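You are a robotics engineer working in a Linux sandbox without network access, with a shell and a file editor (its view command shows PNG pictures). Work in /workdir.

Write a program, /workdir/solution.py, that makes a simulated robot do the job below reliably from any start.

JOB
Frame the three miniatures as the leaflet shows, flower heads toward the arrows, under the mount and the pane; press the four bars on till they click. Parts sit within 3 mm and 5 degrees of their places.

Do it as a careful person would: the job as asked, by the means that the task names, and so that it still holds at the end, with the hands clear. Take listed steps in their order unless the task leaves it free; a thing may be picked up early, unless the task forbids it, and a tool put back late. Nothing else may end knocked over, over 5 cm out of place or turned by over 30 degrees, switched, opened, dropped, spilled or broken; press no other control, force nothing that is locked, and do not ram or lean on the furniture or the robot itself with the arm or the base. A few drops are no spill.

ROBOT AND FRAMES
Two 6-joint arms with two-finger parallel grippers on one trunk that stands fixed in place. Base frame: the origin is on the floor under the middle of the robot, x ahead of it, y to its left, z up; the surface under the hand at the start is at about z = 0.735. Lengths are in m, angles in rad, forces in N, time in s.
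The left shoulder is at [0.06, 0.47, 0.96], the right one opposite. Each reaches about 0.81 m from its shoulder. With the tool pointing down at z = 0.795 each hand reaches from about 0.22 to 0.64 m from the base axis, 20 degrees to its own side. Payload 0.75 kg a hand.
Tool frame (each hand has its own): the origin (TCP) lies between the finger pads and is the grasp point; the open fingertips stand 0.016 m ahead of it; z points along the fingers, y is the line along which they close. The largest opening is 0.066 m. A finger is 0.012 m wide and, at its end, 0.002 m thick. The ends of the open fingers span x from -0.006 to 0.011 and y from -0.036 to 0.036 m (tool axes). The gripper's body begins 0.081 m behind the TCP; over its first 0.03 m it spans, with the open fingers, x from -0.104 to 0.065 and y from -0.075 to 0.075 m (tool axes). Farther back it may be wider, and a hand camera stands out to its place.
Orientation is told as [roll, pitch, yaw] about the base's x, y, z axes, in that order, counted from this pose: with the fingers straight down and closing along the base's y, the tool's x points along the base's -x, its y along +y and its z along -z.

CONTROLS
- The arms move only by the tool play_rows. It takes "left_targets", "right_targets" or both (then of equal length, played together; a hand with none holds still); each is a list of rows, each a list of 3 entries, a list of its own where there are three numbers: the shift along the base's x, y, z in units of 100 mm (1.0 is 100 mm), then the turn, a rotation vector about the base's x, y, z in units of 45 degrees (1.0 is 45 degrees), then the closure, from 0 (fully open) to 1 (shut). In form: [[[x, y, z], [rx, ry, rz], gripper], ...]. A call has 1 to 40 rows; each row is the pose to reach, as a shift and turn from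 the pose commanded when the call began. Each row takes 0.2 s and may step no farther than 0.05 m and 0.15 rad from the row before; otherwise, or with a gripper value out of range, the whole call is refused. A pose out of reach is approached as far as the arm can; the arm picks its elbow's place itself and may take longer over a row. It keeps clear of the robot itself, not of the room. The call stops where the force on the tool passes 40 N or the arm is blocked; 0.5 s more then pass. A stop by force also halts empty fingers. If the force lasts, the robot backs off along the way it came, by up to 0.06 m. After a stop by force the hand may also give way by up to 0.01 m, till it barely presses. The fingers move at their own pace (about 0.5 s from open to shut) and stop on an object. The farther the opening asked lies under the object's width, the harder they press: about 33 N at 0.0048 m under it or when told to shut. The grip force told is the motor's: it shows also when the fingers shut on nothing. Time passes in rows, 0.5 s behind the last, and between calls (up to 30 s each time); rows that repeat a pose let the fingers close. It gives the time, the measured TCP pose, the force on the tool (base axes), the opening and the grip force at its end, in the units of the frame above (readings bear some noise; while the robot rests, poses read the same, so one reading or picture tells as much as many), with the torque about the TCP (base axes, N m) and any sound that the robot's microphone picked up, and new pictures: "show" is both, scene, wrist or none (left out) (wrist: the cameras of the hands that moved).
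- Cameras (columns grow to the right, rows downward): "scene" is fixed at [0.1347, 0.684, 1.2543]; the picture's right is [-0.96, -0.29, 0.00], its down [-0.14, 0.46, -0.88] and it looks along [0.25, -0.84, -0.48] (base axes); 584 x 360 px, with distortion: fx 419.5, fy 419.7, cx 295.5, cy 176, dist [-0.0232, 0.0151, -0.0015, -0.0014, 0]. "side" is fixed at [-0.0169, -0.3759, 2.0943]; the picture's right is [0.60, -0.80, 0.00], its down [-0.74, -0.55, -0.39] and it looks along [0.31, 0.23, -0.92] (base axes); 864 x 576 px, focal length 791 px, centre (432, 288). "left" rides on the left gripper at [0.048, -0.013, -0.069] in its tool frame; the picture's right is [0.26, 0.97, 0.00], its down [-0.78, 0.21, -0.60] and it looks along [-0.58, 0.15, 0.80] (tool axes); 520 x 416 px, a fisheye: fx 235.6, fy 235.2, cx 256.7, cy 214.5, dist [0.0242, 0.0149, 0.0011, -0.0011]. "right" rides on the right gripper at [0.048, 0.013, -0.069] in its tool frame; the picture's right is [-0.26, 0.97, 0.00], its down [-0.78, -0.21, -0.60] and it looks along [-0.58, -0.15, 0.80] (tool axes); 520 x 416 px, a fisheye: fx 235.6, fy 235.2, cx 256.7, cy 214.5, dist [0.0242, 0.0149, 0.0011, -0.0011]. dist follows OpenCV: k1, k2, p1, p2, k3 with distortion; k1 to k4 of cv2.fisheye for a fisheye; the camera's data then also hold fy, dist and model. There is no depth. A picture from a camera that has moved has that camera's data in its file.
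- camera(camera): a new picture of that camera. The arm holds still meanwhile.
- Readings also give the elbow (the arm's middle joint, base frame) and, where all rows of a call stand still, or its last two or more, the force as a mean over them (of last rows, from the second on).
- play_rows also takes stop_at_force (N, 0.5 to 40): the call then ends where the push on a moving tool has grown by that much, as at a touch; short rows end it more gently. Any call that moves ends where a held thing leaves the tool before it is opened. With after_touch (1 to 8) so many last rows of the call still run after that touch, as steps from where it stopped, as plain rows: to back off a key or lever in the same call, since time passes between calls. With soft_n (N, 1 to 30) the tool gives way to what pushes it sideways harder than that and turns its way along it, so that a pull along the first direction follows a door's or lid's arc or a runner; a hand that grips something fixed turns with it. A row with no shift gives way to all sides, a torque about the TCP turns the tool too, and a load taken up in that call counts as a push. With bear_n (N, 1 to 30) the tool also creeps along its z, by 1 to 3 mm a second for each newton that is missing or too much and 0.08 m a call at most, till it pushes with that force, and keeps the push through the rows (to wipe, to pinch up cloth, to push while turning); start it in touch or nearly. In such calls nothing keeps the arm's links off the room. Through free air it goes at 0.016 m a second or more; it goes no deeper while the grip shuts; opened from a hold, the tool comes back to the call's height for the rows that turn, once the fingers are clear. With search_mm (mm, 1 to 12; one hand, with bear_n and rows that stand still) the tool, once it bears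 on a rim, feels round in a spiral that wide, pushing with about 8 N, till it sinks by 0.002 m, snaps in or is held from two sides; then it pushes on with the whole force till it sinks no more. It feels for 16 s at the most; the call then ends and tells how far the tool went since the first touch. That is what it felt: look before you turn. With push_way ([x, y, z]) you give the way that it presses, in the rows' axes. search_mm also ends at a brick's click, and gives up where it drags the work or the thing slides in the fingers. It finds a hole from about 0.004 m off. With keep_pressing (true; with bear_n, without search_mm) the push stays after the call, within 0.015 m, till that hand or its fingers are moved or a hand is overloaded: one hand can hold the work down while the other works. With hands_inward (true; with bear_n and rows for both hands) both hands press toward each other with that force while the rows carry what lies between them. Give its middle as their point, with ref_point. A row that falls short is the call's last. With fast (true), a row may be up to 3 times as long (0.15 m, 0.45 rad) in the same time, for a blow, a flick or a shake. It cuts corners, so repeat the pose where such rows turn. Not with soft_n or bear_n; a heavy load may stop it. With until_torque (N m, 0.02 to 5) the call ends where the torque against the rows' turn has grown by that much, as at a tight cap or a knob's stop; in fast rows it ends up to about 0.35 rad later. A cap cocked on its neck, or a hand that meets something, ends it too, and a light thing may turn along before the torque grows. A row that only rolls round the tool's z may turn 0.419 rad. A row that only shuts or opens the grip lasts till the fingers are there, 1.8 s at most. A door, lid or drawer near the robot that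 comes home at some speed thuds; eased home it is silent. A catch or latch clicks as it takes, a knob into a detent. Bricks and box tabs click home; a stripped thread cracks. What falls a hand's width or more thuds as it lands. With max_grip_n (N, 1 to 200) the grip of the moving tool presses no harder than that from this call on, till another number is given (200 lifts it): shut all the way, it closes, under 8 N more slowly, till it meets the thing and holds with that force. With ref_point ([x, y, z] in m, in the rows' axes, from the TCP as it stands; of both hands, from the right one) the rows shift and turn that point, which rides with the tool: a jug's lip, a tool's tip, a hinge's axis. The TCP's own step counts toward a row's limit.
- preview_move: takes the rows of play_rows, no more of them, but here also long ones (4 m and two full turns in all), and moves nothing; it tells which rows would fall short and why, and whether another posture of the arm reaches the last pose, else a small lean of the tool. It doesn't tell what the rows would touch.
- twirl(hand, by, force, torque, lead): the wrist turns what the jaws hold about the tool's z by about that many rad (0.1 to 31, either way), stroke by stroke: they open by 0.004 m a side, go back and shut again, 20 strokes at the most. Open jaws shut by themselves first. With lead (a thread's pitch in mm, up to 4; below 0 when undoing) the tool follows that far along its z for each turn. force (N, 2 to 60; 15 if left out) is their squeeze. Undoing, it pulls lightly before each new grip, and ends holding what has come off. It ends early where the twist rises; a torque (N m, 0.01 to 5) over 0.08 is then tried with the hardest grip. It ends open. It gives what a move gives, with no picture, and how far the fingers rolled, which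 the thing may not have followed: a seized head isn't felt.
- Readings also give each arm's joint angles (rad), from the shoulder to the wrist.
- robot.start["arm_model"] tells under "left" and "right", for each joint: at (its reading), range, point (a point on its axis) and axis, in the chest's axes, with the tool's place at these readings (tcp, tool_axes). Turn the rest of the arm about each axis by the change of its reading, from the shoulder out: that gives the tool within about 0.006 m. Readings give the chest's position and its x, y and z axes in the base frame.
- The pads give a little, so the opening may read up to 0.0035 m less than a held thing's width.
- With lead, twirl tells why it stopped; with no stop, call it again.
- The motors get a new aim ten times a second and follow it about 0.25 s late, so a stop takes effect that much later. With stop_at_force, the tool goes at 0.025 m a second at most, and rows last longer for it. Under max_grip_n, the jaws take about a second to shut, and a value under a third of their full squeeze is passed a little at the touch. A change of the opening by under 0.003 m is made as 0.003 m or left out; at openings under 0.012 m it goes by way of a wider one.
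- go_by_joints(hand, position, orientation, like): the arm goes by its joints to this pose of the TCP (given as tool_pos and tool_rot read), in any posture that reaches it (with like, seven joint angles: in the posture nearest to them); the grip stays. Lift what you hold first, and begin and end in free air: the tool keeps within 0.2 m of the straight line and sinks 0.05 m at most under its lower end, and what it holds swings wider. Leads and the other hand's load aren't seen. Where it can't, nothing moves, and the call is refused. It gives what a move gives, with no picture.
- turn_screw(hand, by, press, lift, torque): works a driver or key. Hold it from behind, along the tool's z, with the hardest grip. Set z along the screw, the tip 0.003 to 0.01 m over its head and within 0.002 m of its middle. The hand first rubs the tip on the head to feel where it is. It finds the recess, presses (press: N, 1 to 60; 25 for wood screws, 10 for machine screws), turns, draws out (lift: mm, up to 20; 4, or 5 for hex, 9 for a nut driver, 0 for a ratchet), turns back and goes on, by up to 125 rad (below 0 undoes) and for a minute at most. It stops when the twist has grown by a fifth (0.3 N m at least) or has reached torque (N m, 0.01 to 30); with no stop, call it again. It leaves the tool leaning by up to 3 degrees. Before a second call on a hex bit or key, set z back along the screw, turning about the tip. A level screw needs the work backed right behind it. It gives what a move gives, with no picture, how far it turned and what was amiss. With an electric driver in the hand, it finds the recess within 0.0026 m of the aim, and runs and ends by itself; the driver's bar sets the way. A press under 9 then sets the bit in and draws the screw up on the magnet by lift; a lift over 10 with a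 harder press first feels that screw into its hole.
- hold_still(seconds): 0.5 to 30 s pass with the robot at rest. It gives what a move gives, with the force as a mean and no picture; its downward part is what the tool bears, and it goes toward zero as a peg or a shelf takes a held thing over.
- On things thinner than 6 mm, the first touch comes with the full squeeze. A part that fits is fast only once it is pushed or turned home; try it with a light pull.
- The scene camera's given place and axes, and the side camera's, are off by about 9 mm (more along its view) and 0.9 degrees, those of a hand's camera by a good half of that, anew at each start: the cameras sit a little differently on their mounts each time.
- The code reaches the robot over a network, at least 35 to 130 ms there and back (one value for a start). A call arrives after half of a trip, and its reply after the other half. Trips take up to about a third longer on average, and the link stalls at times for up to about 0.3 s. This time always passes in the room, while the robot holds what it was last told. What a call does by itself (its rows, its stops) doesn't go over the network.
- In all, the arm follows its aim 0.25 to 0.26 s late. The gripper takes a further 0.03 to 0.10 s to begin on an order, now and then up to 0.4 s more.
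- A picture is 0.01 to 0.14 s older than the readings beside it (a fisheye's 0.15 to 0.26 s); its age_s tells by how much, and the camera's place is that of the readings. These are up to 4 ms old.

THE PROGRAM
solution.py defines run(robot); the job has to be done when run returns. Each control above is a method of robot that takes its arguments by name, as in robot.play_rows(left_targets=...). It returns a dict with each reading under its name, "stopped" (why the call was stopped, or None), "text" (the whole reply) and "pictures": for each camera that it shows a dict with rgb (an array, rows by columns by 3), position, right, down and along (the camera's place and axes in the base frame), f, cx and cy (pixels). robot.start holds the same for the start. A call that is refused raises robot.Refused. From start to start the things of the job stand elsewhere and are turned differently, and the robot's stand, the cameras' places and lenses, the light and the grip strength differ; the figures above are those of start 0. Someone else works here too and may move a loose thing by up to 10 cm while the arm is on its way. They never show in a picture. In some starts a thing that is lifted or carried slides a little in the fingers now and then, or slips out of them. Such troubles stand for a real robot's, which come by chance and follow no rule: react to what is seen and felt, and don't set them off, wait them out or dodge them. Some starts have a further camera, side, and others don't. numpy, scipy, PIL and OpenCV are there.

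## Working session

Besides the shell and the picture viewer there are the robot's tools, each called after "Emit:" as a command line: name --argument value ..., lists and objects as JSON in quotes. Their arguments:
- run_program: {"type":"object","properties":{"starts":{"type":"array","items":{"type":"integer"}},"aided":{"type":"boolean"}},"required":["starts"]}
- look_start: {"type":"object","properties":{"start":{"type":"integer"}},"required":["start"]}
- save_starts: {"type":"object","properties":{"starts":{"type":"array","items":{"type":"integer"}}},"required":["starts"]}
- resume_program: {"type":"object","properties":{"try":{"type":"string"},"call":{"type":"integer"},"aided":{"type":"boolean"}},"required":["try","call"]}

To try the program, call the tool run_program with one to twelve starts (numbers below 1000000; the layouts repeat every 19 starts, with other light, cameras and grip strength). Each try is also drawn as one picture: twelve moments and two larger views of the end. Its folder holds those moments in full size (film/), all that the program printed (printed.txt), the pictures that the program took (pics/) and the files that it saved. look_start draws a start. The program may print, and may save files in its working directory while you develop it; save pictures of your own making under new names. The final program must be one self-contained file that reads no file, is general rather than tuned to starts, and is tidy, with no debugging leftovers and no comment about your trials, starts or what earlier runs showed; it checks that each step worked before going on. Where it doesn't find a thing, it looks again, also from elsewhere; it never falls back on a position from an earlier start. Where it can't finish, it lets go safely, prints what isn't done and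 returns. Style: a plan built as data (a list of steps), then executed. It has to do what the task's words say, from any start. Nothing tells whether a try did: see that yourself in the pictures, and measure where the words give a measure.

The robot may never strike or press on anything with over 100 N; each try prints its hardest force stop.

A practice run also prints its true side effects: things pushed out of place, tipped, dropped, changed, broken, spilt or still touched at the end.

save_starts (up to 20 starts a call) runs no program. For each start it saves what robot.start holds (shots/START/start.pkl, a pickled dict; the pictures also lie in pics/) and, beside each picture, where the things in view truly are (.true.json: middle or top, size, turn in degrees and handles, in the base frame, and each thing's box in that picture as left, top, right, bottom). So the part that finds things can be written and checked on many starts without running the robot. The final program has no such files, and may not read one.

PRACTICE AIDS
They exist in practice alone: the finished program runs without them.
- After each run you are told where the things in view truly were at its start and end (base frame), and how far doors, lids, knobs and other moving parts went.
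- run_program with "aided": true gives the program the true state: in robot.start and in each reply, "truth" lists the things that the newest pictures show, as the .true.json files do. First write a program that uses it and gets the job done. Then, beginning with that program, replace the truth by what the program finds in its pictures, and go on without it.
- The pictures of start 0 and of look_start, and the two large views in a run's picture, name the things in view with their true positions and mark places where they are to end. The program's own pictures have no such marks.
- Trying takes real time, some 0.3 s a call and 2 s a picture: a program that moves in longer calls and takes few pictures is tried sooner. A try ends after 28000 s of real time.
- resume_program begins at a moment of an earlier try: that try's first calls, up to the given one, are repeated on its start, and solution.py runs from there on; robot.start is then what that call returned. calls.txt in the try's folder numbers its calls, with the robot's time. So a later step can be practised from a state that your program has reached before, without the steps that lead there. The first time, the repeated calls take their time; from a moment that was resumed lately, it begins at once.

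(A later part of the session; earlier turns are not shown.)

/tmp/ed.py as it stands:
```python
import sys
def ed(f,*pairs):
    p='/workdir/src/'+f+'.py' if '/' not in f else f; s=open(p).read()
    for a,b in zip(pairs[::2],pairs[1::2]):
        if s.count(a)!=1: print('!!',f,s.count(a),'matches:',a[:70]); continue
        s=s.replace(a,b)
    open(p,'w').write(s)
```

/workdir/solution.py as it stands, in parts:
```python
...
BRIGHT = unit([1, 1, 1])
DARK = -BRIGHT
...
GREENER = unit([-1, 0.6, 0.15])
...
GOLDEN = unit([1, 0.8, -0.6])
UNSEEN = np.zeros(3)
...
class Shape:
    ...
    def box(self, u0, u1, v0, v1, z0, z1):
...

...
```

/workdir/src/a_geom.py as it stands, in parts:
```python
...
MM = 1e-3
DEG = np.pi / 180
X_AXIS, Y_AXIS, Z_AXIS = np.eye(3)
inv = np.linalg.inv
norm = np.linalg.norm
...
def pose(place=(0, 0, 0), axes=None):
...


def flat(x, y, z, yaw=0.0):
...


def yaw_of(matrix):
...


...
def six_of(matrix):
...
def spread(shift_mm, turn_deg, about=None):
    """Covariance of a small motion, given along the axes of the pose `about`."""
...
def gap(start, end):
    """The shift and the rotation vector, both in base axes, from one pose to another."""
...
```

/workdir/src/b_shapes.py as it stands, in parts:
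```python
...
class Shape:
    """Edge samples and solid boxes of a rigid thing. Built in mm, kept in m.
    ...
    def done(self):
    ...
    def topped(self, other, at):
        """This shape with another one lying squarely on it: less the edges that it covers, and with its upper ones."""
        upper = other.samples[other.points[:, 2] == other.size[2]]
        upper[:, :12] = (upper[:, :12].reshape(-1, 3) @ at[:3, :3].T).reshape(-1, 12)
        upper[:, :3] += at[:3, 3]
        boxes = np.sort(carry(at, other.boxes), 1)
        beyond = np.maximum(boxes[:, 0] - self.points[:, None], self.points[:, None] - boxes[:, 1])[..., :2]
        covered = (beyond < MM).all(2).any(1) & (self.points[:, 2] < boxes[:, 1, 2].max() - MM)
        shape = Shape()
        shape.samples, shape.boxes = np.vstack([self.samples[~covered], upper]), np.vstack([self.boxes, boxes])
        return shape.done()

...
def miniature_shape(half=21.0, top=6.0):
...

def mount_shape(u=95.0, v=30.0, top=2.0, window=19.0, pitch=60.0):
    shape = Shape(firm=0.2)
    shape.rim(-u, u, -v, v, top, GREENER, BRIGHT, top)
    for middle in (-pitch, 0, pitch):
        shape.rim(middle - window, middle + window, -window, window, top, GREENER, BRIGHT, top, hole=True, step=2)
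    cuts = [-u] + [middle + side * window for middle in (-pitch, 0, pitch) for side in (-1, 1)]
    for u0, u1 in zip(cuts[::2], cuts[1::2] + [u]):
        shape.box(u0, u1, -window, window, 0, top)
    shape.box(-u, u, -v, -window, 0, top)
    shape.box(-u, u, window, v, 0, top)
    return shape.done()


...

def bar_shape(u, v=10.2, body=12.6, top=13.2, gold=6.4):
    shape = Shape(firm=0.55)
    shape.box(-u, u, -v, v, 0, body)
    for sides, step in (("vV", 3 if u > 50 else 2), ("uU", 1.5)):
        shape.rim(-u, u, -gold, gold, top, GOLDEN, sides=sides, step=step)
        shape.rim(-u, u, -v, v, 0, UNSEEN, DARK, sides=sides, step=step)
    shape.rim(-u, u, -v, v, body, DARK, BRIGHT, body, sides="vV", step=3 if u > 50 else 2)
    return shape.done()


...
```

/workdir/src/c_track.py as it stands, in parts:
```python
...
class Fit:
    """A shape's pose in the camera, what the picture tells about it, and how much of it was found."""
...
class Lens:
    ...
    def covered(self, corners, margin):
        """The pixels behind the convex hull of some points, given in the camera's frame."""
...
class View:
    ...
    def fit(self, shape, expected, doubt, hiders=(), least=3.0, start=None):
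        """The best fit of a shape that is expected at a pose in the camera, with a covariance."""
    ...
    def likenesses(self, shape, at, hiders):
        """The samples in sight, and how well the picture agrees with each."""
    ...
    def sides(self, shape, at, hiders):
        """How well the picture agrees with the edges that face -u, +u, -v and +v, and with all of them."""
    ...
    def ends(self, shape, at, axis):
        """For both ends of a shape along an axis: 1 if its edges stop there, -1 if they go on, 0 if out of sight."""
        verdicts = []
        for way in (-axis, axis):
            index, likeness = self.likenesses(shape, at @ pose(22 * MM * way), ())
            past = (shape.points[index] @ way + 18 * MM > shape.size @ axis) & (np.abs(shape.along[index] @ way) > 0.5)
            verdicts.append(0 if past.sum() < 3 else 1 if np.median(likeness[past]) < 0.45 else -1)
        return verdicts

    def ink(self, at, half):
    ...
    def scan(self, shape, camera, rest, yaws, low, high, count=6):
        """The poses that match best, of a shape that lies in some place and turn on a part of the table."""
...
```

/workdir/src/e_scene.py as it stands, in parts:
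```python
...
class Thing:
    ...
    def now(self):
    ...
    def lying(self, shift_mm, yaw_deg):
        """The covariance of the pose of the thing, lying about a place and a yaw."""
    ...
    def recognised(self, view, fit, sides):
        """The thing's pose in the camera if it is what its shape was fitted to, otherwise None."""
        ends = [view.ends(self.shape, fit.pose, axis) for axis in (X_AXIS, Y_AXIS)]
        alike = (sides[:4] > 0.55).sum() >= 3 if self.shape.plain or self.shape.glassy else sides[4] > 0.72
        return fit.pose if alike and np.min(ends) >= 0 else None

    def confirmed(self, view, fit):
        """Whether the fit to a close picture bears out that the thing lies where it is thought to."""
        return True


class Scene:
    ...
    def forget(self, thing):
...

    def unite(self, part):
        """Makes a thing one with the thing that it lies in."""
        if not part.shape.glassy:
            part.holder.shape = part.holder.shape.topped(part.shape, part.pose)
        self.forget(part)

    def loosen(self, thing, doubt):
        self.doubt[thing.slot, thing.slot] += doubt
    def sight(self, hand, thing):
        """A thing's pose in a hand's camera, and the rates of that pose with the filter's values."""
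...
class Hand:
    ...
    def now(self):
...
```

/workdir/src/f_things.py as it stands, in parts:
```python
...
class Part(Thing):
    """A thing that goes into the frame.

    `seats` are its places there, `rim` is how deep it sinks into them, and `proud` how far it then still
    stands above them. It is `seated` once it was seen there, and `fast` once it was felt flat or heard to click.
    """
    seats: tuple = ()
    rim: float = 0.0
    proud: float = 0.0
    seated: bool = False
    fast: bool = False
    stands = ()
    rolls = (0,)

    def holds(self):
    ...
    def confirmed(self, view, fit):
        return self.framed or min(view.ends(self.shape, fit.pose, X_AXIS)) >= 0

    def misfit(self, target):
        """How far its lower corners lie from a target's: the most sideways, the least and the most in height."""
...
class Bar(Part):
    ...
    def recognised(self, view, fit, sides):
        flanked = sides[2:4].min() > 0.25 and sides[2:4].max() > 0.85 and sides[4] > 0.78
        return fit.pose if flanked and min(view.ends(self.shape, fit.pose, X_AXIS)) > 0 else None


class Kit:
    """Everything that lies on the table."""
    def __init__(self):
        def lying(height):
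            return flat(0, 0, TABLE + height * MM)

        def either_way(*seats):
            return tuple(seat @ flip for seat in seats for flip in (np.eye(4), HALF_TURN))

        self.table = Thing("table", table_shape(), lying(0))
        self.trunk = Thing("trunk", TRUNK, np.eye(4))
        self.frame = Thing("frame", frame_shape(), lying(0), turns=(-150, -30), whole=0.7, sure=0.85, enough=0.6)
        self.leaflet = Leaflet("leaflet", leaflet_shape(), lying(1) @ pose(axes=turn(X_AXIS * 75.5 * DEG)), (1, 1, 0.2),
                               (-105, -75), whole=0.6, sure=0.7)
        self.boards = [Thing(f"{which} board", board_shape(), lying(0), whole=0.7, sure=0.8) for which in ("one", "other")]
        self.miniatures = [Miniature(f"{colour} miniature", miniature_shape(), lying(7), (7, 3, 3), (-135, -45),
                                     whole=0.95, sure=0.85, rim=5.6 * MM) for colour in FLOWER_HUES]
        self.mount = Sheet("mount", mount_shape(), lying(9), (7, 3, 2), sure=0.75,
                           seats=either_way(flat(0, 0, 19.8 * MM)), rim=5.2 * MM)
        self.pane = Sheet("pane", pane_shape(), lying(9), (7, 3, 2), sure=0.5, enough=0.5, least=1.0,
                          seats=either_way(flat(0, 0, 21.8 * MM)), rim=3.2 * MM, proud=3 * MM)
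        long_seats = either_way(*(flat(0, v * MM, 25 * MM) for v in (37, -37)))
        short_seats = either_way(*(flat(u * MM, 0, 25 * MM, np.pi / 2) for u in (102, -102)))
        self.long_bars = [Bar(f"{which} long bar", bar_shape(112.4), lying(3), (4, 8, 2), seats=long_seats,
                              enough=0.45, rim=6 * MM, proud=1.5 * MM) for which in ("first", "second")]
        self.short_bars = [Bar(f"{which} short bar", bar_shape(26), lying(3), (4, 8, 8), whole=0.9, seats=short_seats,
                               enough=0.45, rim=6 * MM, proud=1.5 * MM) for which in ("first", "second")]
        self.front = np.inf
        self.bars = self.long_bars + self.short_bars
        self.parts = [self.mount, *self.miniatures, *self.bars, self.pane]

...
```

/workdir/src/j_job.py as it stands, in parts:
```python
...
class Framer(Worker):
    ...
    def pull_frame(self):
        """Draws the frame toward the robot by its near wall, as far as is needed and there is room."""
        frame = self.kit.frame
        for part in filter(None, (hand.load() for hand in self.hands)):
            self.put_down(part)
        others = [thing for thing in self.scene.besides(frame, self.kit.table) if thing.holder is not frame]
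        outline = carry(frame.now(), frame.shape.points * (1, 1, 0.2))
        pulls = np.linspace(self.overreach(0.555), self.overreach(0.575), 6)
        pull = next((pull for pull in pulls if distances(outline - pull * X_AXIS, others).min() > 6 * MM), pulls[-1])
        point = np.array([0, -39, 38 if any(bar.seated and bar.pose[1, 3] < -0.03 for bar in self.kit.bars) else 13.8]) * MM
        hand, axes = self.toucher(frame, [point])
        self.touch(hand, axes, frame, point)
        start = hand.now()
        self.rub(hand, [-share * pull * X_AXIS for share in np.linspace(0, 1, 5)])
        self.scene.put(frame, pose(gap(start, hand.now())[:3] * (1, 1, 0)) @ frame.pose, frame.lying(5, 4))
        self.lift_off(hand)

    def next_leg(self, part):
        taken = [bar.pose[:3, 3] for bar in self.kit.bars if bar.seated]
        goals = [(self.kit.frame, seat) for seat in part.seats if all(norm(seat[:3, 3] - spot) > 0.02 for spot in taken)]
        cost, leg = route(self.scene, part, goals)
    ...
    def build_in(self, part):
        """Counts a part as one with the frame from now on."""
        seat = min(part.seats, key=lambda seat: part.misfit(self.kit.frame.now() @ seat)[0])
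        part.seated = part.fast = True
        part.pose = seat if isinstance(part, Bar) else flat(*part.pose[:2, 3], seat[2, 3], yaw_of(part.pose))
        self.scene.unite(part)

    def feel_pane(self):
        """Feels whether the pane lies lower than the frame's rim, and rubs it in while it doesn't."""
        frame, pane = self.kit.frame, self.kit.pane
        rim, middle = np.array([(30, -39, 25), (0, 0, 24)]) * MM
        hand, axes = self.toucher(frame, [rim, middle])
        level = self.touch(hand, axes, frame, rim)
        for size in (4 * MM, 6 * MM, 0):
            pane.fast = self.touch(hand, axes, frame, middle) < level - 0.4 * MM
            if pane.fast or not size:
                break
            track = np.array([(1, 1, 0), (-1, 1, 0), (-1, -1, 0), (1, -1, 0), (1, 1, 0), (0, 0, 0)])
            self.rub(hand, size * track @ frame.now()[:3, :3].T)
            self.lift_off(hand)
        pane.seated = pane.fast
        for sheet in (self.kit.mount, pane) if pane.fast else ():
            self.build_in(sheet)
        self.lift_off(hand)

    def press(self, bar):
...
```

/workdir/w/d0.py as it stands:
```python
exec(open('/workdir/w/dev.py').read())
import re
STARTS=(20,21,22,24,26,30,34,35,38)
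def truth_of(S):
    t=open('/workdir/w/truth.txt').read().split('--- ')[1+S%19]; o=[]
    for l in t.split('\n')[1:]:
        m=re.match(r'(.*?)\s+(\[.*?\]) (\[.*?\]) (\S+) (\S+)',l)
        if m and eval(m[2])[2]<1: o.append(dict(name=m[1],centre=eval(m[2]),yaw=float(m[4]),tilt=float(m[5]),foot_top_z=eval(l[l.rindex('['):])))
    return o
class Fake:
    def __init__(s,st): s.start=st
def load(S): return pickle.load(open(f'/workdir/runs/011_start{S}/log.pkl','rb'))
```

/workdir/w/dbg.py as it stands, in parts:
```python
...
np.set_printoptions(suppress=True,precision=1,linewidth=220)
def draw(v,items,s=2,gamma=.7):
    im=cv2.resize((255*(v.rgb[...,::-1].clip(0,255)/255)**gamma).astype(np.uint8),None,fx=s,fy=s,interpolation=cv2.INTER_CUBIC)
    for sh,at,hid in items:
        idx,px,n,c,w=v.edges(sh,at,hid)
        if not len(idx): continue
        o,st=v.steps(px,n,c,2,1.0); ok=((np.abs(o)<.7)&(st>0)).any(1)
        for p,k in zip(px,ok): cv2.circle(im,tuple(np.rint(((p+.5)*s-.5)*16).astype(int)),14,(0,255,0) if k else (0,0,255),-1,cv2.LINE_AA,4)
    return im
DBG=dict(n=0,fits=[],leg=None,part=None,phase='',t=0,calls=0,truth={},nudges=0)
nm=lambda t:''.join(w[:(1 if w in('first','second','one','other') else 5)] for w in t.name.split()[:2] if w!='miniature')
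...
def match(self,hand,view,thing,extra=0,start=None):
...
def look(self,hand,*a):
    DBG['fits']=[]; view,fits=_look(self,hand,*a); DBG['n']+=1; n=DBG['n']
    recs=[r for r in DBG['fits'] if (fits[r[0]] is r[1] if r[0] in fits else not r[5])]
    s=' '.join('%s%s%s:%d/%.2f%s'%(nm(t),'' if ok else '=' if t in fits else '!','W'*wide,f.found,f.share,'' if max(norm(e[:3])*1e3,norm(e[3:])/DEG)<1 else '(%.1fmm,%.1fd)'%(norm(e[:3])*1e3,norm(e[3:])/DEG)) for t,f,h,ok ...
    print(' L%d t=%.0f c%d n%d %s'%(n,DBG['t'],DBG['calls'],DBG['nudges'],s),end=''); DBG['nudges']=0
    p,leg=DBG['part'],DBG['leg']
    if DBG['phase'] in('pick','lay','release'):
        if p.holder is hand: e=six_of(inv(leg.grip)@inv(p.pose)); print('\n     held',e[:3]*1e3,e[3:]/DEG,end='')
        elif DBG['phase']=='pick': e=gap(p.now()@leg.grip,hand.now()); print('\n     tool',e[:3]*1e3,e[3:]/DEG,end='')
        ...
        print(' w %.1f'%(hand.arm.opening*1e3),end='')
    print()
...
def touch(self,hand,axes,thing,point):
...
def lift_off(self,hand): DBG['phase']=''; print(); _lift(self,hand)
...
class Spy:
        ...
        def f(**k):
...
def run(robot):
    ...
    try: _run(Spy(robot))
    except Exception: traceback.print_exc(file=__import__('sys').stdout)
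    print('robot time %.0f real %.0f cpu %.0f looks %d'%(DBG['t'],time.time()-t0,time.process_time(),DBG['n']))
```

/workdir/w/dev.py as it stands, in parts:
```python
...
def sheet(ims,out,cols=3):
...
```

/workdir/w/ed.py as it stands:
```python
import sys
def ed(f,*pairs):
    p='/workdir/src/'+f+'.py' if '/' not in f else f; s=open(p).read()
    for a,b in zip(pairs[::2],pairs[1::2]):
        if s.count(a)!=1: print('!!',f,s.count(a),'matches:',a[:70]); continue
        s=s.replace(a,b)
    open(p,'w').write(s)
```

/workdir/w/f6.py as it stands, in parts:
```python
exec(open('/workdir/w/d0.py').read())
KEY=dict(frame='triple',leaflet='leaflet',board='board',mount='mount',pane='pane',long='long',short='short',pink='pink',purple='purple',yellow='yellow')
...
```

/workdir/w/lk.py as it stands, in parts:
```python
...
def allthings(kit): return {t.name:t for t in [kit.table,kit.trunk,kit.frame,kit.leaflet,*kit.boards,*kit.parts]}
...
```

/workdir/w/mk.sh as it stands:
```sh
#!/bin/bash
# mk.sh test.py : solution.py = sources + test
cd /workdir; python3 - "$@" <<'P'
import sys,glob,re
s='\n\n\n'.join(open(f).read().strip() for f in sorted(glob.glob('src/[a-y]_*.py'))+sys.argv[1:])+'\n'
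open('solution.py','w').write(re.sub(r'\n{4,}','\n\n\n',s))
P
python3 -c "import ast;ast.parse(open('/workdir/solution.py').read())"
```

View /tmp/m.jpg

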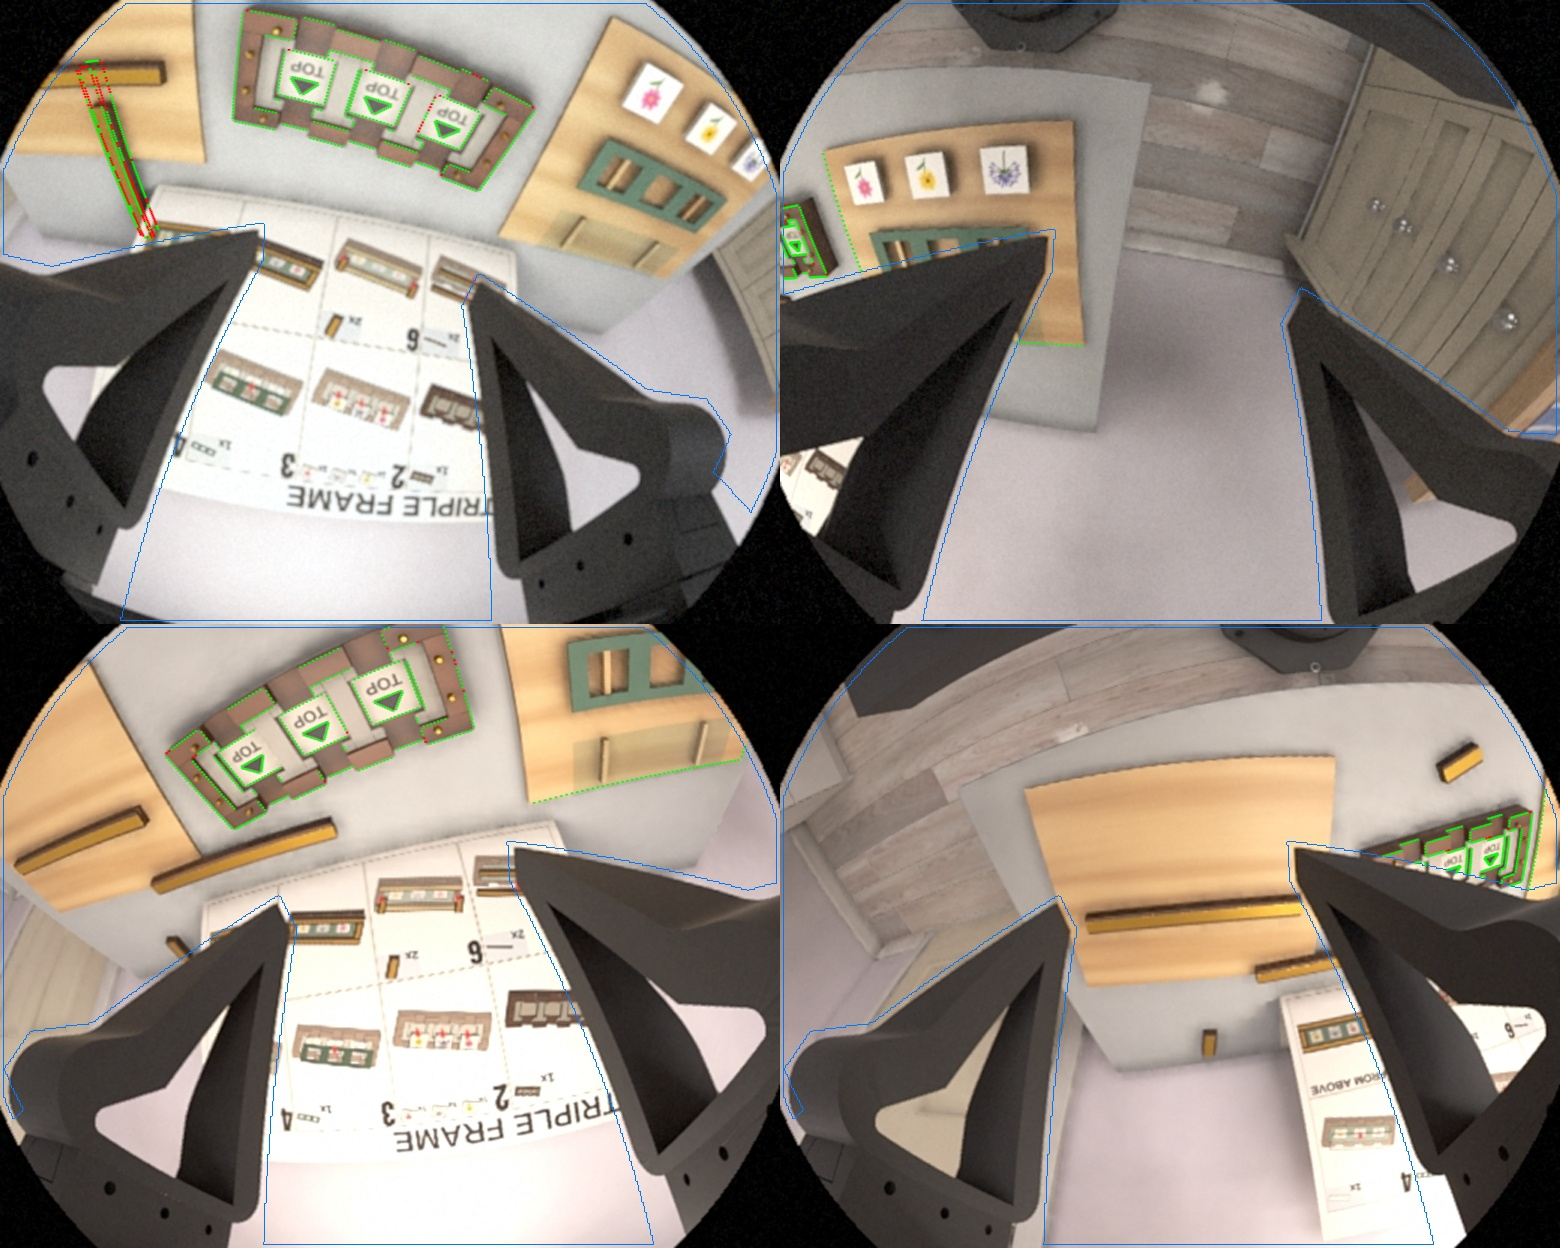

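```bash
cd /workdir; cat > /tmp/e3.py <<'E'
import sys; sys.path.insert(0,'/workdir/w')
from ed import ed
ed('c_track','''        """For both ends of a shape along an axis: 1 if its edges stop there, -1 if they go on, 0 if out of sight."""
        verdicts = []
        for way in (-axis, axis):
            index, likeness = self.likenesses(shape, at @ pose(22 * MM * way), ())
            past = (shape.points[index] @ way + 18 * MM > shape.size @ axis) & (np.abs(shape.along[index] @ way) > 0.5)
            verdicts.append(0 if past.sum() < 3 else 1 if np.median(likeness[past]) < 0.45 else -1)
        return verdicts
''','''        """Just short of both ends of a shape, and just past them: 1 if its edges show, -1 if not, 0 if out of sight."""
        verdicts = []
        for shift, way in itertools.product((0, 22 * MM), (-axis, axis)):
            index, likeness = self.likenesses(shape, at @ pose(shift * way), ())
            last = (shape.points[index] @ way + 18 * MM > shape.size @ axis) & (np.abs(shape.along[index] @ way) > 0.5)
            verdicts.append(0 if last.sum() < 3 else 1 if np.median(likeness[last]) > 0.45 else -1)
        return verdicts[:2], verdicts[2:]
''')
ed('e_scene','''        ends = [view.ends(self.shape, fit.pose, axis) for axis in (X_AXIS, Y_AXIS)]''','''        past = [view.ends(self.shape, fit.pose, axis)[1] for axis in (X_AXIS, Y_AXIS)]''','np.min(ends) >= 0','np.max(past) < 1')
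ed('f_things','min(view.ends(self.shape, fit.pose, X_AXIS)) >= 0','max(view.ends(self.shape, fit.pose, X_AXIS)[1]) < 1',
'''        return fit.pose if flanked and min(view.ends(self.shape, fit.pose, X_AXIS)) > 0 else None
''','''        return fit.pose if flanked and view.ends(self.shape, fit.pose, X_AXIS) == ([1, 1], [-1, -1]) else None

    def confirmed(self, view, fit):
        short_of, past = view.ends(self.shape, fit.pose, X_AXIS)
        return self.framed or min(short_of) >= 0 >= max(past)
''')
s=open('/workdir/w/dbg.py').read()
s=s.replace("def draw(","""import builtins
_log=open('log.txt','w')
def print(*a,**k):
    k.pop('file',None); builtins.print(*a,file=_log,flush=True,**k)
    if len(a)==1 and isinstance(a[0],str) and re.match('[a-zA-Z]',a[0]): builtins.print(a[0][-900:])
def draw(""",1).replace("traceback.print_exc(file=__import__('sys').stdout)","print(traceback.format_exc())")
open('/workdir/w/dbg.py','w').write(s)
E
python3 /tmp/e3.py; export OMP_NUM_THREADS=1 OPENBLAS_NUM_THREADS=1; (python3 w/f6.py 20 21 22 24 26 > /tmp/fa.txt & python3 w/f6.py 30 34 35 38 > /tmp/fb.txt; wait); cat /tmp/fa.txt /tmp/fb.txt
cat > /tmp/t6.py <<'E'
import sys; sys.path.insert(0,'/workdir/w')
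from lk import *
K=Kit(); T=allthings(K); d=look('012_start1',131); F=d['things']['frame'][0]; sh=K.frame.shape
for p in K.miniatures+[K.mount]:
    r=inv(F)@d['things'][p.name][0]; sh=sh.topped(p.shape,flat(*r[:2,3],.0138 if p is not K.mount else .0198,yaw_of(r))); print(len(sh.points))
for v in(37,-37): sh=sh.topped(K.long_bars[0].shape,flat(0,v*MM,.025)); print(len(sh.points))
K.frame.shape=sh; ims=[]
for n in (128,131,132,138,139,140,141,142,146,149,154):
    d=look('012_start1',n); v=d['view']; hid=[(T[k].shape,inv(d['camera'])@p) for k,(p,h) in d['things'].items() if h=='hand']
    at=inv(d['camera'])@F; f=v.fit(sh,at,K.frame.lying(5,3),hid); e=six_of(inv(at)@f.pose)
    t0=time.time(); sc=v.scan(sh,d['camera'],K.frame.rest,np.arange(-150,-30,2.3)*DEG,F[:2,3]-.15,F[:2,3]+.15)
    print(n,f.found,'%.2f %.2f'%(f.share,f.error),e[:3]*1e3,e[5]/DEG,v.sides(sh,f.pose,hid),v.ends(sh,f.pose,X_AXIS),v.ends(sh,f.pose,Y_AXIS),'scan',[int(norm(gap(F,s)[:3])*1e3) for s in sc])
    if n in(131,139,141,146): ims.append(draw(v,[(sh,f.pose,hid)],s=1.5))
sheet(ims,'/tmp/m.jpg',2)
E
python3 /tmp/t6.py
```

```text
== 20 |4 frame leafl mount pink yello flong fshort sshort |0 oboard purpl |3 |1 slong pane |2 |5 |7 oboard |6 |8 |9   49s             
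== 21 |4 frame leafl mount pink purpl yello fshort sshort |0 oboard |3 |1 pane |2 |5 |7 oboard flong slong |6 |8 |9   53s             
== 22 |4 frame leafl purpl yello fshort |0 oboard mount pink pane |3 |1 |2 |5 oboard flong slong sshort |7 |6 |8 |9   51s             
== 24 |4 frame leafl oboard mount pink yello fshort |0 oboard purpl |3 |1 pane |2 |5 flong |7 slong sshort |6 |8 |9   49s             
== 26 |4 |0 frame pink yello fshort sshort |3 oboard mount purpl pane |1 |2 |5 leafl oboard flong |7 |6 slong |8 |9   46s             
== 30 |4 frame leafl purpl fshort |0 oboard mount pink yello pane |3 |1 |2 |5 oboard flong |7 slong sshort |6 |8 |9   57s             
== 34 |4 |0 frame oboard pink purpl yello |3 mount |1 leafl pane |2 |5 flong fshort |7 oboard slong |6 |8 |9   58s            NO-sshort 
== 35 |4 frame |0 oboard pink pane |3 purpl |1 mount yello |2 |5 leafl fshort sshort |7 flong |6 oboard slong |8 |9   67s             
== 38 |4 frame leafl pink purpl yello fshort |0 oboard mount pane |3 |1 |2 |5 flong slong |7 |6 sshort |8 |9   53s    NO-oboard         
738
767
796
730
686
642
128 224 0.73 0.26 [0.34 0.3  0.14] -0.18723511294554465 [0.56 0.82 0.72 0.89 0.74] ([0, 1], [0, -1]) ([0, 1], [0, 0]) scan [0, 44, 84, 65, 24, 41]
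131 180 0.86 0.20 [0.2  0.81 0.26] 0.009538008801082623 [0.83 0.7  0.71 0.89 0.82] ([1, 0], [-1, 0]) ([1, 1], [-1, -1]) scan [100, 156, 44, 62, 79, 4]
132 140 0.92 0.32 [ 0.19 -0.01 -0.21] 0.02327480475254095 [0.64 0.46 0.93 0.83 0.76] ([0, 1], [0, -1]) ([1, -1], [-1, 0]) scan [92, 36, 138, 112, 4, 76]
138 74 0.87 0.30 [-0.09  0.22 -0.05] -0.02607938524605635 [0.32 0.67 0.91 0.77 0.72] ([0, 1], [0, -1]) ([1, -1], [-1, -1]) scan [135, 56, 114, 102, 138, 134]
139 268 0.86 0.25 [-0.01  0.58 -0.01] -0.10376203623200067 [0.64 0.8  0.94 0.79 0.84] ([-1, 1], [0, -1]) ([1, -1], [-1, -1]) scan [36, 4, 56, 26, 64, 45]
140 195 0.75 0.22 [ 0.43 -0.57 -0.11] -0.04657707976172423 [0.78 0.43 0.94 0.77 0.86] ([1, 1], [-1, -1]) ([1, 1], [-1, -1]) scan [0, 40, 52, 32, 100, 50]
141 242 0.82 0.21 [ 0.51  0.2  -0.1 ] 0.0316605942803441 [0.81 0.68 0.95 0.86 0.89] ([1, 1], [-1, -1]) ([1, 1], [-1, -1]) scan [36, 0, 80, 108, 56, 20]
142 197 0.76 0.23 [ 0.05  0.64 -0.03] -0.25289140490628603 [0.47 0.1  0.94 0.89 0.89] ([1, 1], [-1, -1]) ([1, 1], [-1, -1]) scan [44, 0, 92, 20, 60, 28]
146 268 0.79 0.20 [ 0.44  0.16 -0.02] 0.01848532185609584 [0.63 0.5  0.95 0.88 0.89] ([1, 1], [-1, -1]) ([1, 1], [-1, -1]) scan [0, 52, 36, 32, 55, 34]
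149 58 0.90 0.11 [0.91 0.71 0.  ] -0.037010923797336726 [0.57 0.96 0.96 0.88 0.9 ] ([0, 1], [0, -1]) ([0, 1], [0, -1]) scan [81, 152, 168, 101, 118, 88]
154 251 0.79 0.20 [1.09 0.77 0.15] -0.0633457586661212 [0.29 0.47 0.93 0.9  0.87] ([1, 1], [-1, -1]) ([-1, -1], [-1, -1]) scan [4, 24, 40, 16, 44, 80]
```

```bash
cd /workdir; cat > /tmp/e4.py <<'E'
import sys; sys.path.insert(0,'/workdir/w')
from ed import ed
ed('c_track','''    """A shape's pose in the camera, what the picture tells about it, and how much of it was found."""''','''    """A shape's pose in the camera, what the picture tells about it, and how much of it was found.

    `share` is the part of the edges in sight that was found, `crosswise` that of those across its length.
    """''',
'''    share: float
    error''','''    share: float
    crosswise: float
    error''',
'return Fit(at, np.zeros((6, 6)), 0, 0.0, 9.0)','return Fit(at, np.zeros((6, 6)), 0, 0.0, 0.0, 9.0)',
'''        return Fit(at, information, int(weight[good].sum()), float(weight[good].sum() / weight.sum()), error)''',
'''        found, across = weight[good].sum(), weight * (np.abs(shape.along[index, 0]) < 0.5)
        return Fit(at, information, int(found), found / weight.sum(), (across[good].sum() + 3) / (across.sum() + 3), error)''')
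E
python3 /tmp/e4.py; cat >> /tmp/t6.py <<'E'
print()
for n in (128,129,131,132,138,139,140,141,142,146,149,154):
    d=look('012_start1',n); v=d['view']; hid=[(T[k].shape,inv(d['camera'])@p) for k,(p,h) in d['things'].items() if h=='hand']; s=str(n)
    for du in(0,15,-25,40,-60):
        at=inv(d['camera'])@F@pose((du*MM,0,0)); f=v.fit(sh,at,K.frame.lying(5,3),hid); s+='  |%d>%.0f %d %.2f %.2f'%(du,(inv(F)@d['camera']@f.pose)[0,3]*1e3,f.found,f.share,f.crosswise)
    print(s)
E
sed -i 's/^    t0=time.time(); sc=.*/    sc=[]/; s/^    print(n,f.found.*//' /tmp/t6.py; export OMP_NUM_THREADS=1 OPENBLAS_NUM_THREADS=1; python3 /tmp/t6.py | tail -12
```

```text
128  |0>0 224 0.73 0.45  |15>0 224 0.73 0.45  |-25>-16 189 0.66 0.16  |40>40 208 0.55 0.15  |-60>-60 155 0.66 0.19
129  |0>0 197 0.80 0.67  |15>0 197 0.80 0.67  |-25>-16 182 0.70 0.46  |40>35 119 0.68 0.34  |-60>-57 164 0.51 0.22
131  |0>0 180 0.86 0.80  |15>0 180 0.86 0.79  |-25>-16 154 0.63 0.36  |40>35 97 0.67 0.33  |-60>-53 132 0.47 0.18
132  |0>0 140 0.92 0.75  |15>0 140 0.92 0.75  |-25>-16 104 0.89 0.61  |40>33 118 0.74 0.33  |-60>-55 44 0.61 0.26
138  |0>-0 74 0.87 0.65  |15>-0 75 0.88 0.68  |-25>-16 41 0.77 0.54  |40>40 57 0.68 0.32  |-60>-60 0 0.00 0.00
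139  |0>-0 268 0.86 0.74  |15>0 268 0.86 0.74  |-25>-16 216 0.70 0.33  |40>38 221 0.58 0.30  |-60>-60 200 0.80 0.52
140  |0>0 195 0.75 0.46  |15>0 195 0.75 0.47  |-25>-15 165 0.66 0.24  |40>22 166 0.64 0.28  |-60>-44 148 0.56 0.20
141  |0>1 242 0.82 0.72  |15>1 243 0.82 0.73  |-25>-15 193 0.65 0.31  |40>34 172 0.54 0.17  |-60>-54 146 0.51 0.24
142  |0>0 197 0.76 0.43  |15>0 196 0.76 0.42  |-25>-18 176 0.67 0.23  |40>32 134 0.61 0.10  |-60>-46 163 0.65 0.27
146  |0>0 268 0.79 0.63  |15>0 268 0.79 0.63  |-25>-16 208 0.65 0.27  |40>33 183 0.55 0.14  |-60>-48 158 0.50 0.10
149  |0>1 58 0.90 0.74  |15>1 58 0.90 0.74  |-25>-13 41 0.72 0.31  |40>46 50 0.52 0.19  |-60>-69 21 0.82 0.64
154  |0>1 251 0.79 0.54  |15>1 251 0.79 0.54  |-25>-15 207 0.66 0.29  |40>36 190 0.61 0.24  |-60>-59 191 0.63 0.34
```

View /tmp/m.jpg

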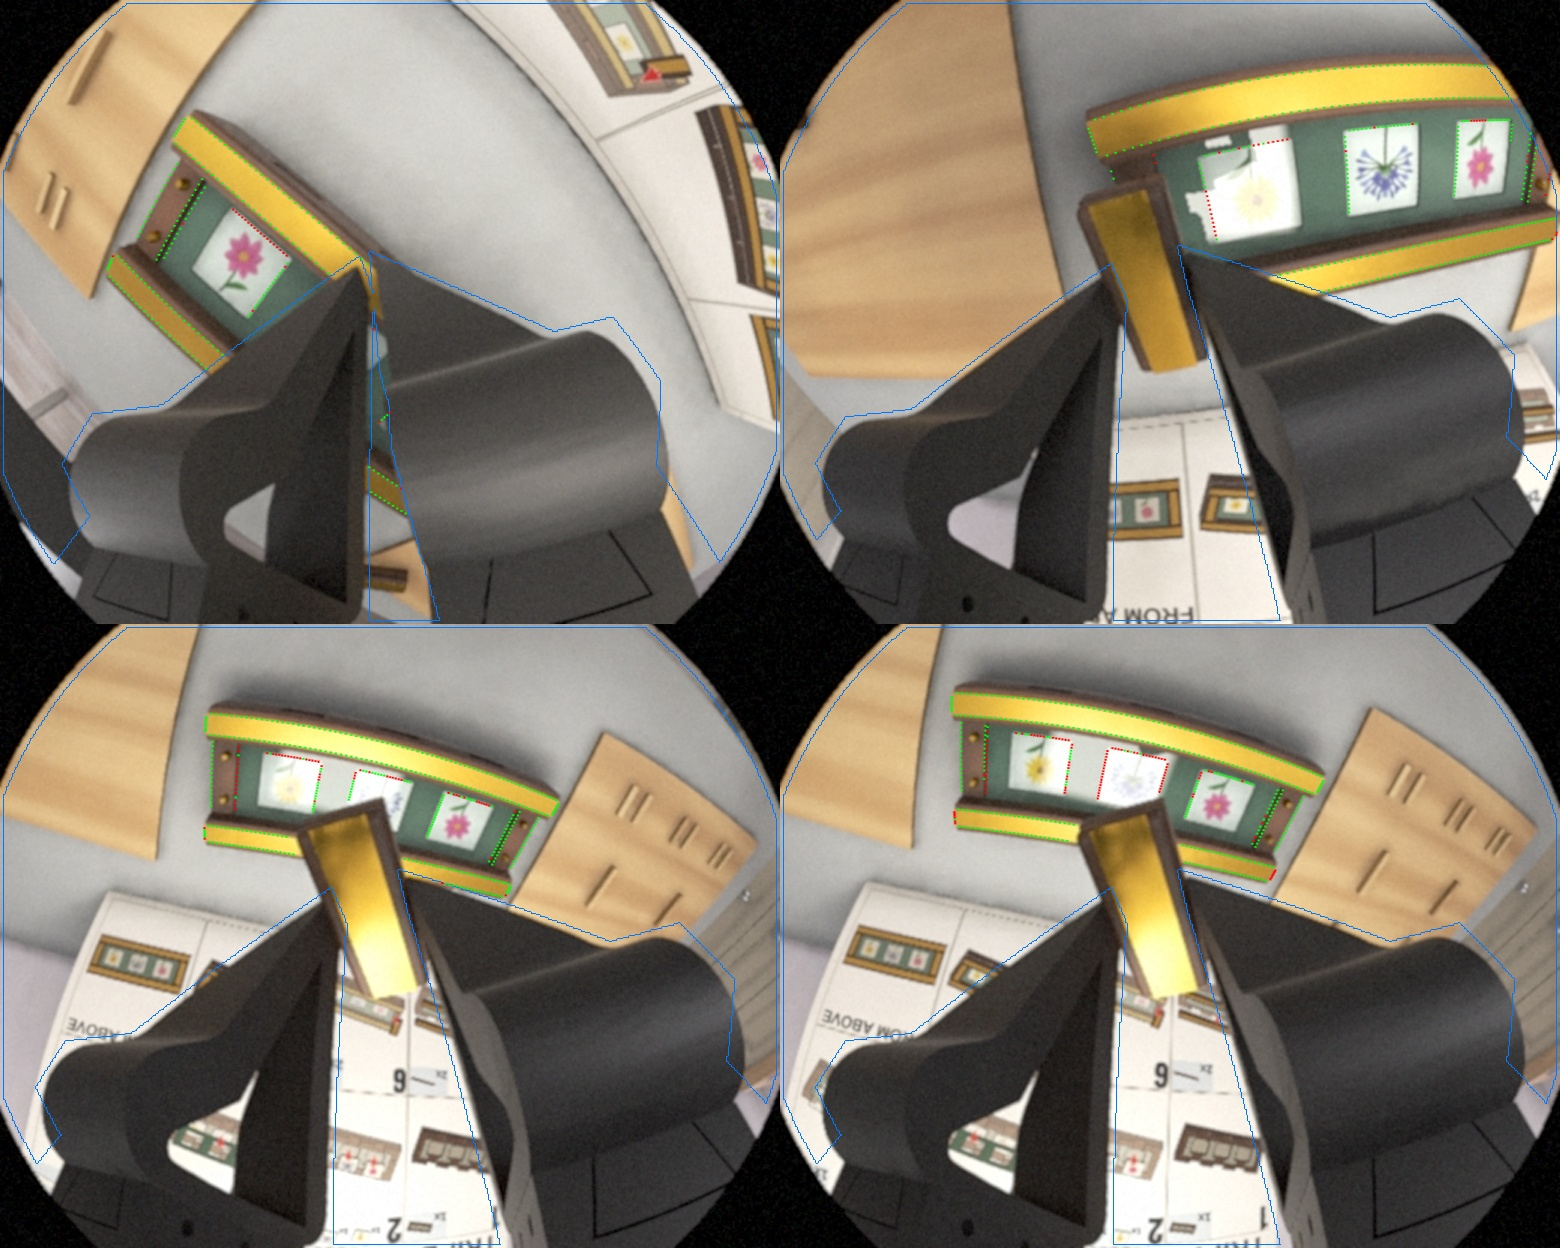

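```bash
cd /workdir; cat > /tmp/e5.py <<'E'
import sys; sys.path.insert(0,'/workdir/w')
from ed import ed
ed('b_shapes','''less the edges that it covers, and with its upper ones."""
        upper = other.samples[other.points[:, 2] == other.size[2]]
''','''less the edges that are then covered."""
        upper = other.samples.copy()
''',
'''def mount_shape(u=95.0, v=30.0, top=2.0, window=19.0, pitch=60.0):
    shape = Shape(firm=0.2)
    shape.rim(-u, u, -v, v, top, GREENER, BRIGHT, top)
    for middle in (-pitch, 0, pitch):
        shape.rim(middle - window, middle + window, -window, window, top, GREENER, BRIGHT, top, hole=True, step=2)
''','''def mount_shape(inlaid=False, u=95.0, v=30.0, top=2.0, window=19.0, pitch=60.0):
    """The mount before any ground, or inlaid, when its windows show the white miniatures."""
    shape = Shape(firm=0.4 if inlaid else 0.2)
    if not inlaid:
        shape.rim(-u, u, -v, v, top, GREENER, BRIGHT, top)
    for middle in (-pitch, 0, pitch):
        for rim in ((top, DARK, UNSEEN), (0, UNSEEN, DARK)) if inlaid else ((top, GREENER, BRIGHT, top),):
            shape.rim(middle - window, middle + window, -window, window, *rim, hole=True, step=2)
''',
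'''def bar_shape(u, v=10.2, body=12.6, top=13.2, gold=6.4):
    shape = Shape(firm=0.55)
    shape.box(-u, u, -v, v, 0, body)
    for sides, step in (("vV", 3 if u > 50 else 2), ("uU", 1.5)):
        shape.rim(-u, u, -gold, gold, top, GOLDEN, sides=sides, step=step)
        shape.rim(-u, u, -v, v, 0, UNSEEN, DARK, sides=sides, step=step)
    shape.rim(-u, u, -v, v, body, DARK, BRIGHT, body, sides="vV", step=3 if u > 50 else 2)
    return shape.done()''','''def bar_shape(u, inlaid=False, v=10.2, body=12.6, top=13.2, gold=6.4):
    """A bar before any ground, or on the frame, where only its gilt strip stands out."""
    shape, step = Shape(firm=0.55), 3 if u > 50 else 2
    shape.box(-u, u, -v, v, 0, body)
    shape.rim(-u, u, -gold, gold, top, GOLDEN, sides="vV", step=step)
    shape.rim(-u, u, -gold, gold, top, GOLDEN, sides="uU", step=1.5)
    if not inlaid:
        shape.rim(-u, u, -v, v, 0, UNSEEN, DARK, sides="vV", step=step)
        shape.rim(-u, u, -v, v, 0, UNSEEN, DARK, sides="uU", step=1.5)
        shape.rim(-u, u, -v, v, body, DARK, BRIGHT, body, sides="vV", step=step)
    return shape.done()''')
ed('e_scene','''    def unite(self, part):
        """Makes a thing one with the thing that it lies in."""
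        if not part.shape.glassy:
            part.holder.shape = part.holder.shape.topped(part.shape, part.pose)
        self.forget(part)

''','',
'''        """Whether the fit to a close picture bears out that the thing lies where it is thought to."""
        return True
''','''        """Whether the fit to a close picture bears out that the thing lies where it is thought to."""
        return fit.crosswise > 0.55
''')
ed('f_things','''    stands above them. It is `seated` once it was seen there, and `fast` once it was felt flat or heard to click.
    """
''','''    stands above them. It is `seated` once it was seen there, and `fast` once it is in for good: from then on
    it counts as a piece of the frame, to which it adds the shape `inlaid`.
    """
    inlaid: Shape = None
''',
'whole=0.95, sure=0.85, rim=5.6 * MM)','whole=0.95, sure=0.85, inlaid=miniature_shape(), rim=5.6 * MM)',
'''(7, 3, 2), sure=0.75,
''','''(7, 3, 2), sure=0.75, inlaid=mount_shape(True),
''',
'''seats=long_seats,
                              enough=0.45, rim=6 * MM, proud=1.5 * MM) for which in ("first", "second")]''','''enough=0.45, seats=long_seats,
                              inlaid=bar_shape(112.4, True), rim=6 * MM, proud=1.5 * MM) for which in ("first", "second")]''',
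'''seats=short_seats,
                               enough=0.45, rim=6 * MM, proud=1.5 * MM) for which in ("first", "second")]''','''enough=0.45,
                               seats=short_seats, inlaid=bar_shape(26, True), rim=6 * MM, proud=1.5 * MM)
                           for which in ("first", "second")]''')
ed('j_job','''        """Counts a part as one with the frame from now on."""
        seat = min(part.seats, key=lambda seat: part.misfit(self.kit.frame.now() @ seat)[0])
        part.seated = part.fast = True
        part.pose = seat if isinstance(part, Bar) else flat(*part.pose[:2, 3], seat[2, 3], yaw_of(part.pose))
        self.scene.unite(part)
''','''        """Counts a part as a piece of the frame from now on."""
        frame = self.kit.frame
        seat = min(part.seats, key=lambda seat: part.misfit(frame.now() @ seat)[0])
        part.pose = seat if isinstance(part, Bar) else flat(*part.pose[:2, 3], seat[2, 3], yaw_of(part.pose))
        part.seated = part.fast = True
        self.scene.forget(part)
        if part.inlaid:
            frame.shape, frame.sure = frame.shape.topped(part.inlaid, part.pose), 0.75
''',
'''        frame, pane = self.kit.frame, self.kit.pane
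''','''        frame, mount, pane = self.kit.frame, self.kit.mount, self.kit.pane
        mount.shape = mount.inlaid
''',
'''            pane.fast = self.touch(hand, axes, frame, middle) < level - 0.4 * MM
            if pane.fast or not size:
''','''            sunk = self.touch(hand, axes, frame, middle) < level - 0.4 * MM
            if sunk or not size:
''',
'''        pane.seated = pane.fast
        for sheet in (self.kit.mount, pane) if pane.fast else ():
            self.build_in(sheet)
        self.lift_off(hand)
''','''        self.lift_off(hand)
        pane.seated = sunk
        for sheet in (mount, pane) if sunk else ():
            self.build_in(sheet)
''')
E
python3 /tmp/e5.py; python3 - <<'E'
s=open('/tmp/t6.py').read()
s=s.replace("sh=sh.topped(p.shape,","sh=sh.topped(p.inlaid,").replace("K.long_bars[0].shape","K.long_bars[0].inlaid")
s=s.replace("for p in K.miniatures+[K.mount]:","""d2=look('012_start1',98); fm=d2['view'].fit(K.mount.inlaid,inv(d2['camera'])@d2['things']['mount'][0],spread([1,1,.1],[.1,.1,.5])); print('mount',fm.share,(inv(d2['things']['frame'][0])@d2['things']['mount'][0])[:3,3]*1e3,(inv(d2['things']['frame'][0])@d2['camera']@fm.pose)[:3,3]*1e3,(inv(F)@d['things']['mount'][0])[:3,3]*1e3)
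d['things']['mount']=(F@inv(d2['things']['frame'][0])@d2['camera']@fm.pose,0)
for p in K.miniatures+[K.mount]:""")
open('/tmp/t6.py','w').write(s)
E
export OMP_NUM_THREADS=1 OPENBLAS_NUM_THREADS=1; python3 /tmp/t6.py | grep -v "^[0-9]*$"
```

```text
mount 0.966578192794715 [ 0.77  0.5  19.62] [ 0.71  0.48 19.63] [ 0.81  0.57 19.61]
128  |0>0 335 0.99 0.94  |15>0 335 0.99 0.94  |-25>-16 246 0.75 0.24  |40>30 253 0.66 0.19  |-60>-59 230 0.92 0.64
129  |0>0 239 0.97 0.92  |15>0 239 0.97 0.92  |-25>-17 223 0.78 0.68  |40>35 131 0.73 0.37  |-60>-59 206 0.60 0.34
131  |0>0 217 0.98 0.97  |15>0 217 0.98 0.97  |-25>-17 175 0.69 0.45  |40>31 101 0.65 0.17  |-60>-60 174 0.56 0.33
132  |0>0 158 0.99 0.95  |15>0 158 0.99 0.95  |-25>-16 111 0.83 0.50  |40>33 131 0.77 0.42  |-60>-60 41 0.63 0.37
138  |0>-0 78 0.97 0.89  |15>-0 79 0.98 0.93  |-25>-16 44 0.82 0.62  |40>32 61 0.76 0.57  |-60>-60 0 0.00 0.00
139  |0>0 361 0.99 0.96  |15>0 361 0.99 0.96  |-25>-16 253 0.71 0.28  |40>21 277 0.74 0.48  |-60>-60 257 0.87 0.67
140  |0>1 250 0.98 0.93  |15>1 250 0.98 0.93  |-25>-15 201 0.79 0.39  |40>30 170 0.68 0.25  |-60>-59 186 0.65 0.39
141  |0>1 310 1.00 1.00  |15>1 310 1.00 1.00  |-25>-16 233 0.79 0.51  |40>28 205 0.64 0.22  |-60>-59 176 0.60 0.33
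142  |0>0 242 0.98 0.94  |15>0 241 0.98 0.92  |-25>-15 203 0.80 0.39  |40>29 145 0.65 0.12  |-60>-60 207 0.75 0.54
146  |0>1 339 0.99 0.96  |15>1 338 0.99 0.96  |-25>-16 246 0.74 0.33  |40>27 230 0.67 0.25  |-60>-59 193 0.63 0.29
149  |0>1 72 0.92 0.79  |15>1 72 0.92 0.79  |-25>-29 41 0.73 0.39  |40>38 64 0.58 0.31  |-60>-57 24 0.68 0.33
154  |0>1 324 0.89 0.73  |15>1 324 0.89 0.73  |-25>-15 246 0.69 0.33  |40>33 221 0.64 0.27  |-60>-59 230 0.69 0.47
```

```bash
cd /workdir; cat > /tmp/e6.py <<'E'
import sys; sys.path.insert(0,'/workdir/w')
from ed import ed
ed('j_job','frame.shape, frame.sure = frame.shape.topped(part.inlaid, part.pose), 0.75','frame.shape = frame.shape.topped(part.inlaid, part.pose)')
ed('e_scene','fit.crosswise > 0.55','fit.crosswise > 0.68')
ed('f_things','sure=0.85, enough=0.6)','sure=0.85, enough=0.65)')
ed('/workdir/w/dbg.py',"""s=' '.join('%s%s%s:%d/%.2f%s'%(nm(t),'' if ok else '=' if t in fits else '!','W'*wide,f.found,f.share,""","""s=' '.join('%s%s%s:%d/%.2f%s%s'%(nm(t),'' if ok else '=' if t in fits else '!','W'*wide,f.found,f.share,'x%.2f'%f.crosswise if f.crosswise<.8 and(t in a or t.holder is hand) else '',""",
"for t,f,h,ok,e,wide in recs if f.found>6 or t in a)","for t,f,h,ok,e,wide in recs if t in a or t is DBG['part'] or t is self.kit.frame and f.found>6 or f.found>20 and (not ok or max(norm(e[:3])*1e3,norm(e[3:])/DEG)>2))")
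E
python3 /tmp/e6.py; w/mk.sh w/dbg.py
```

```text
(no output)
```

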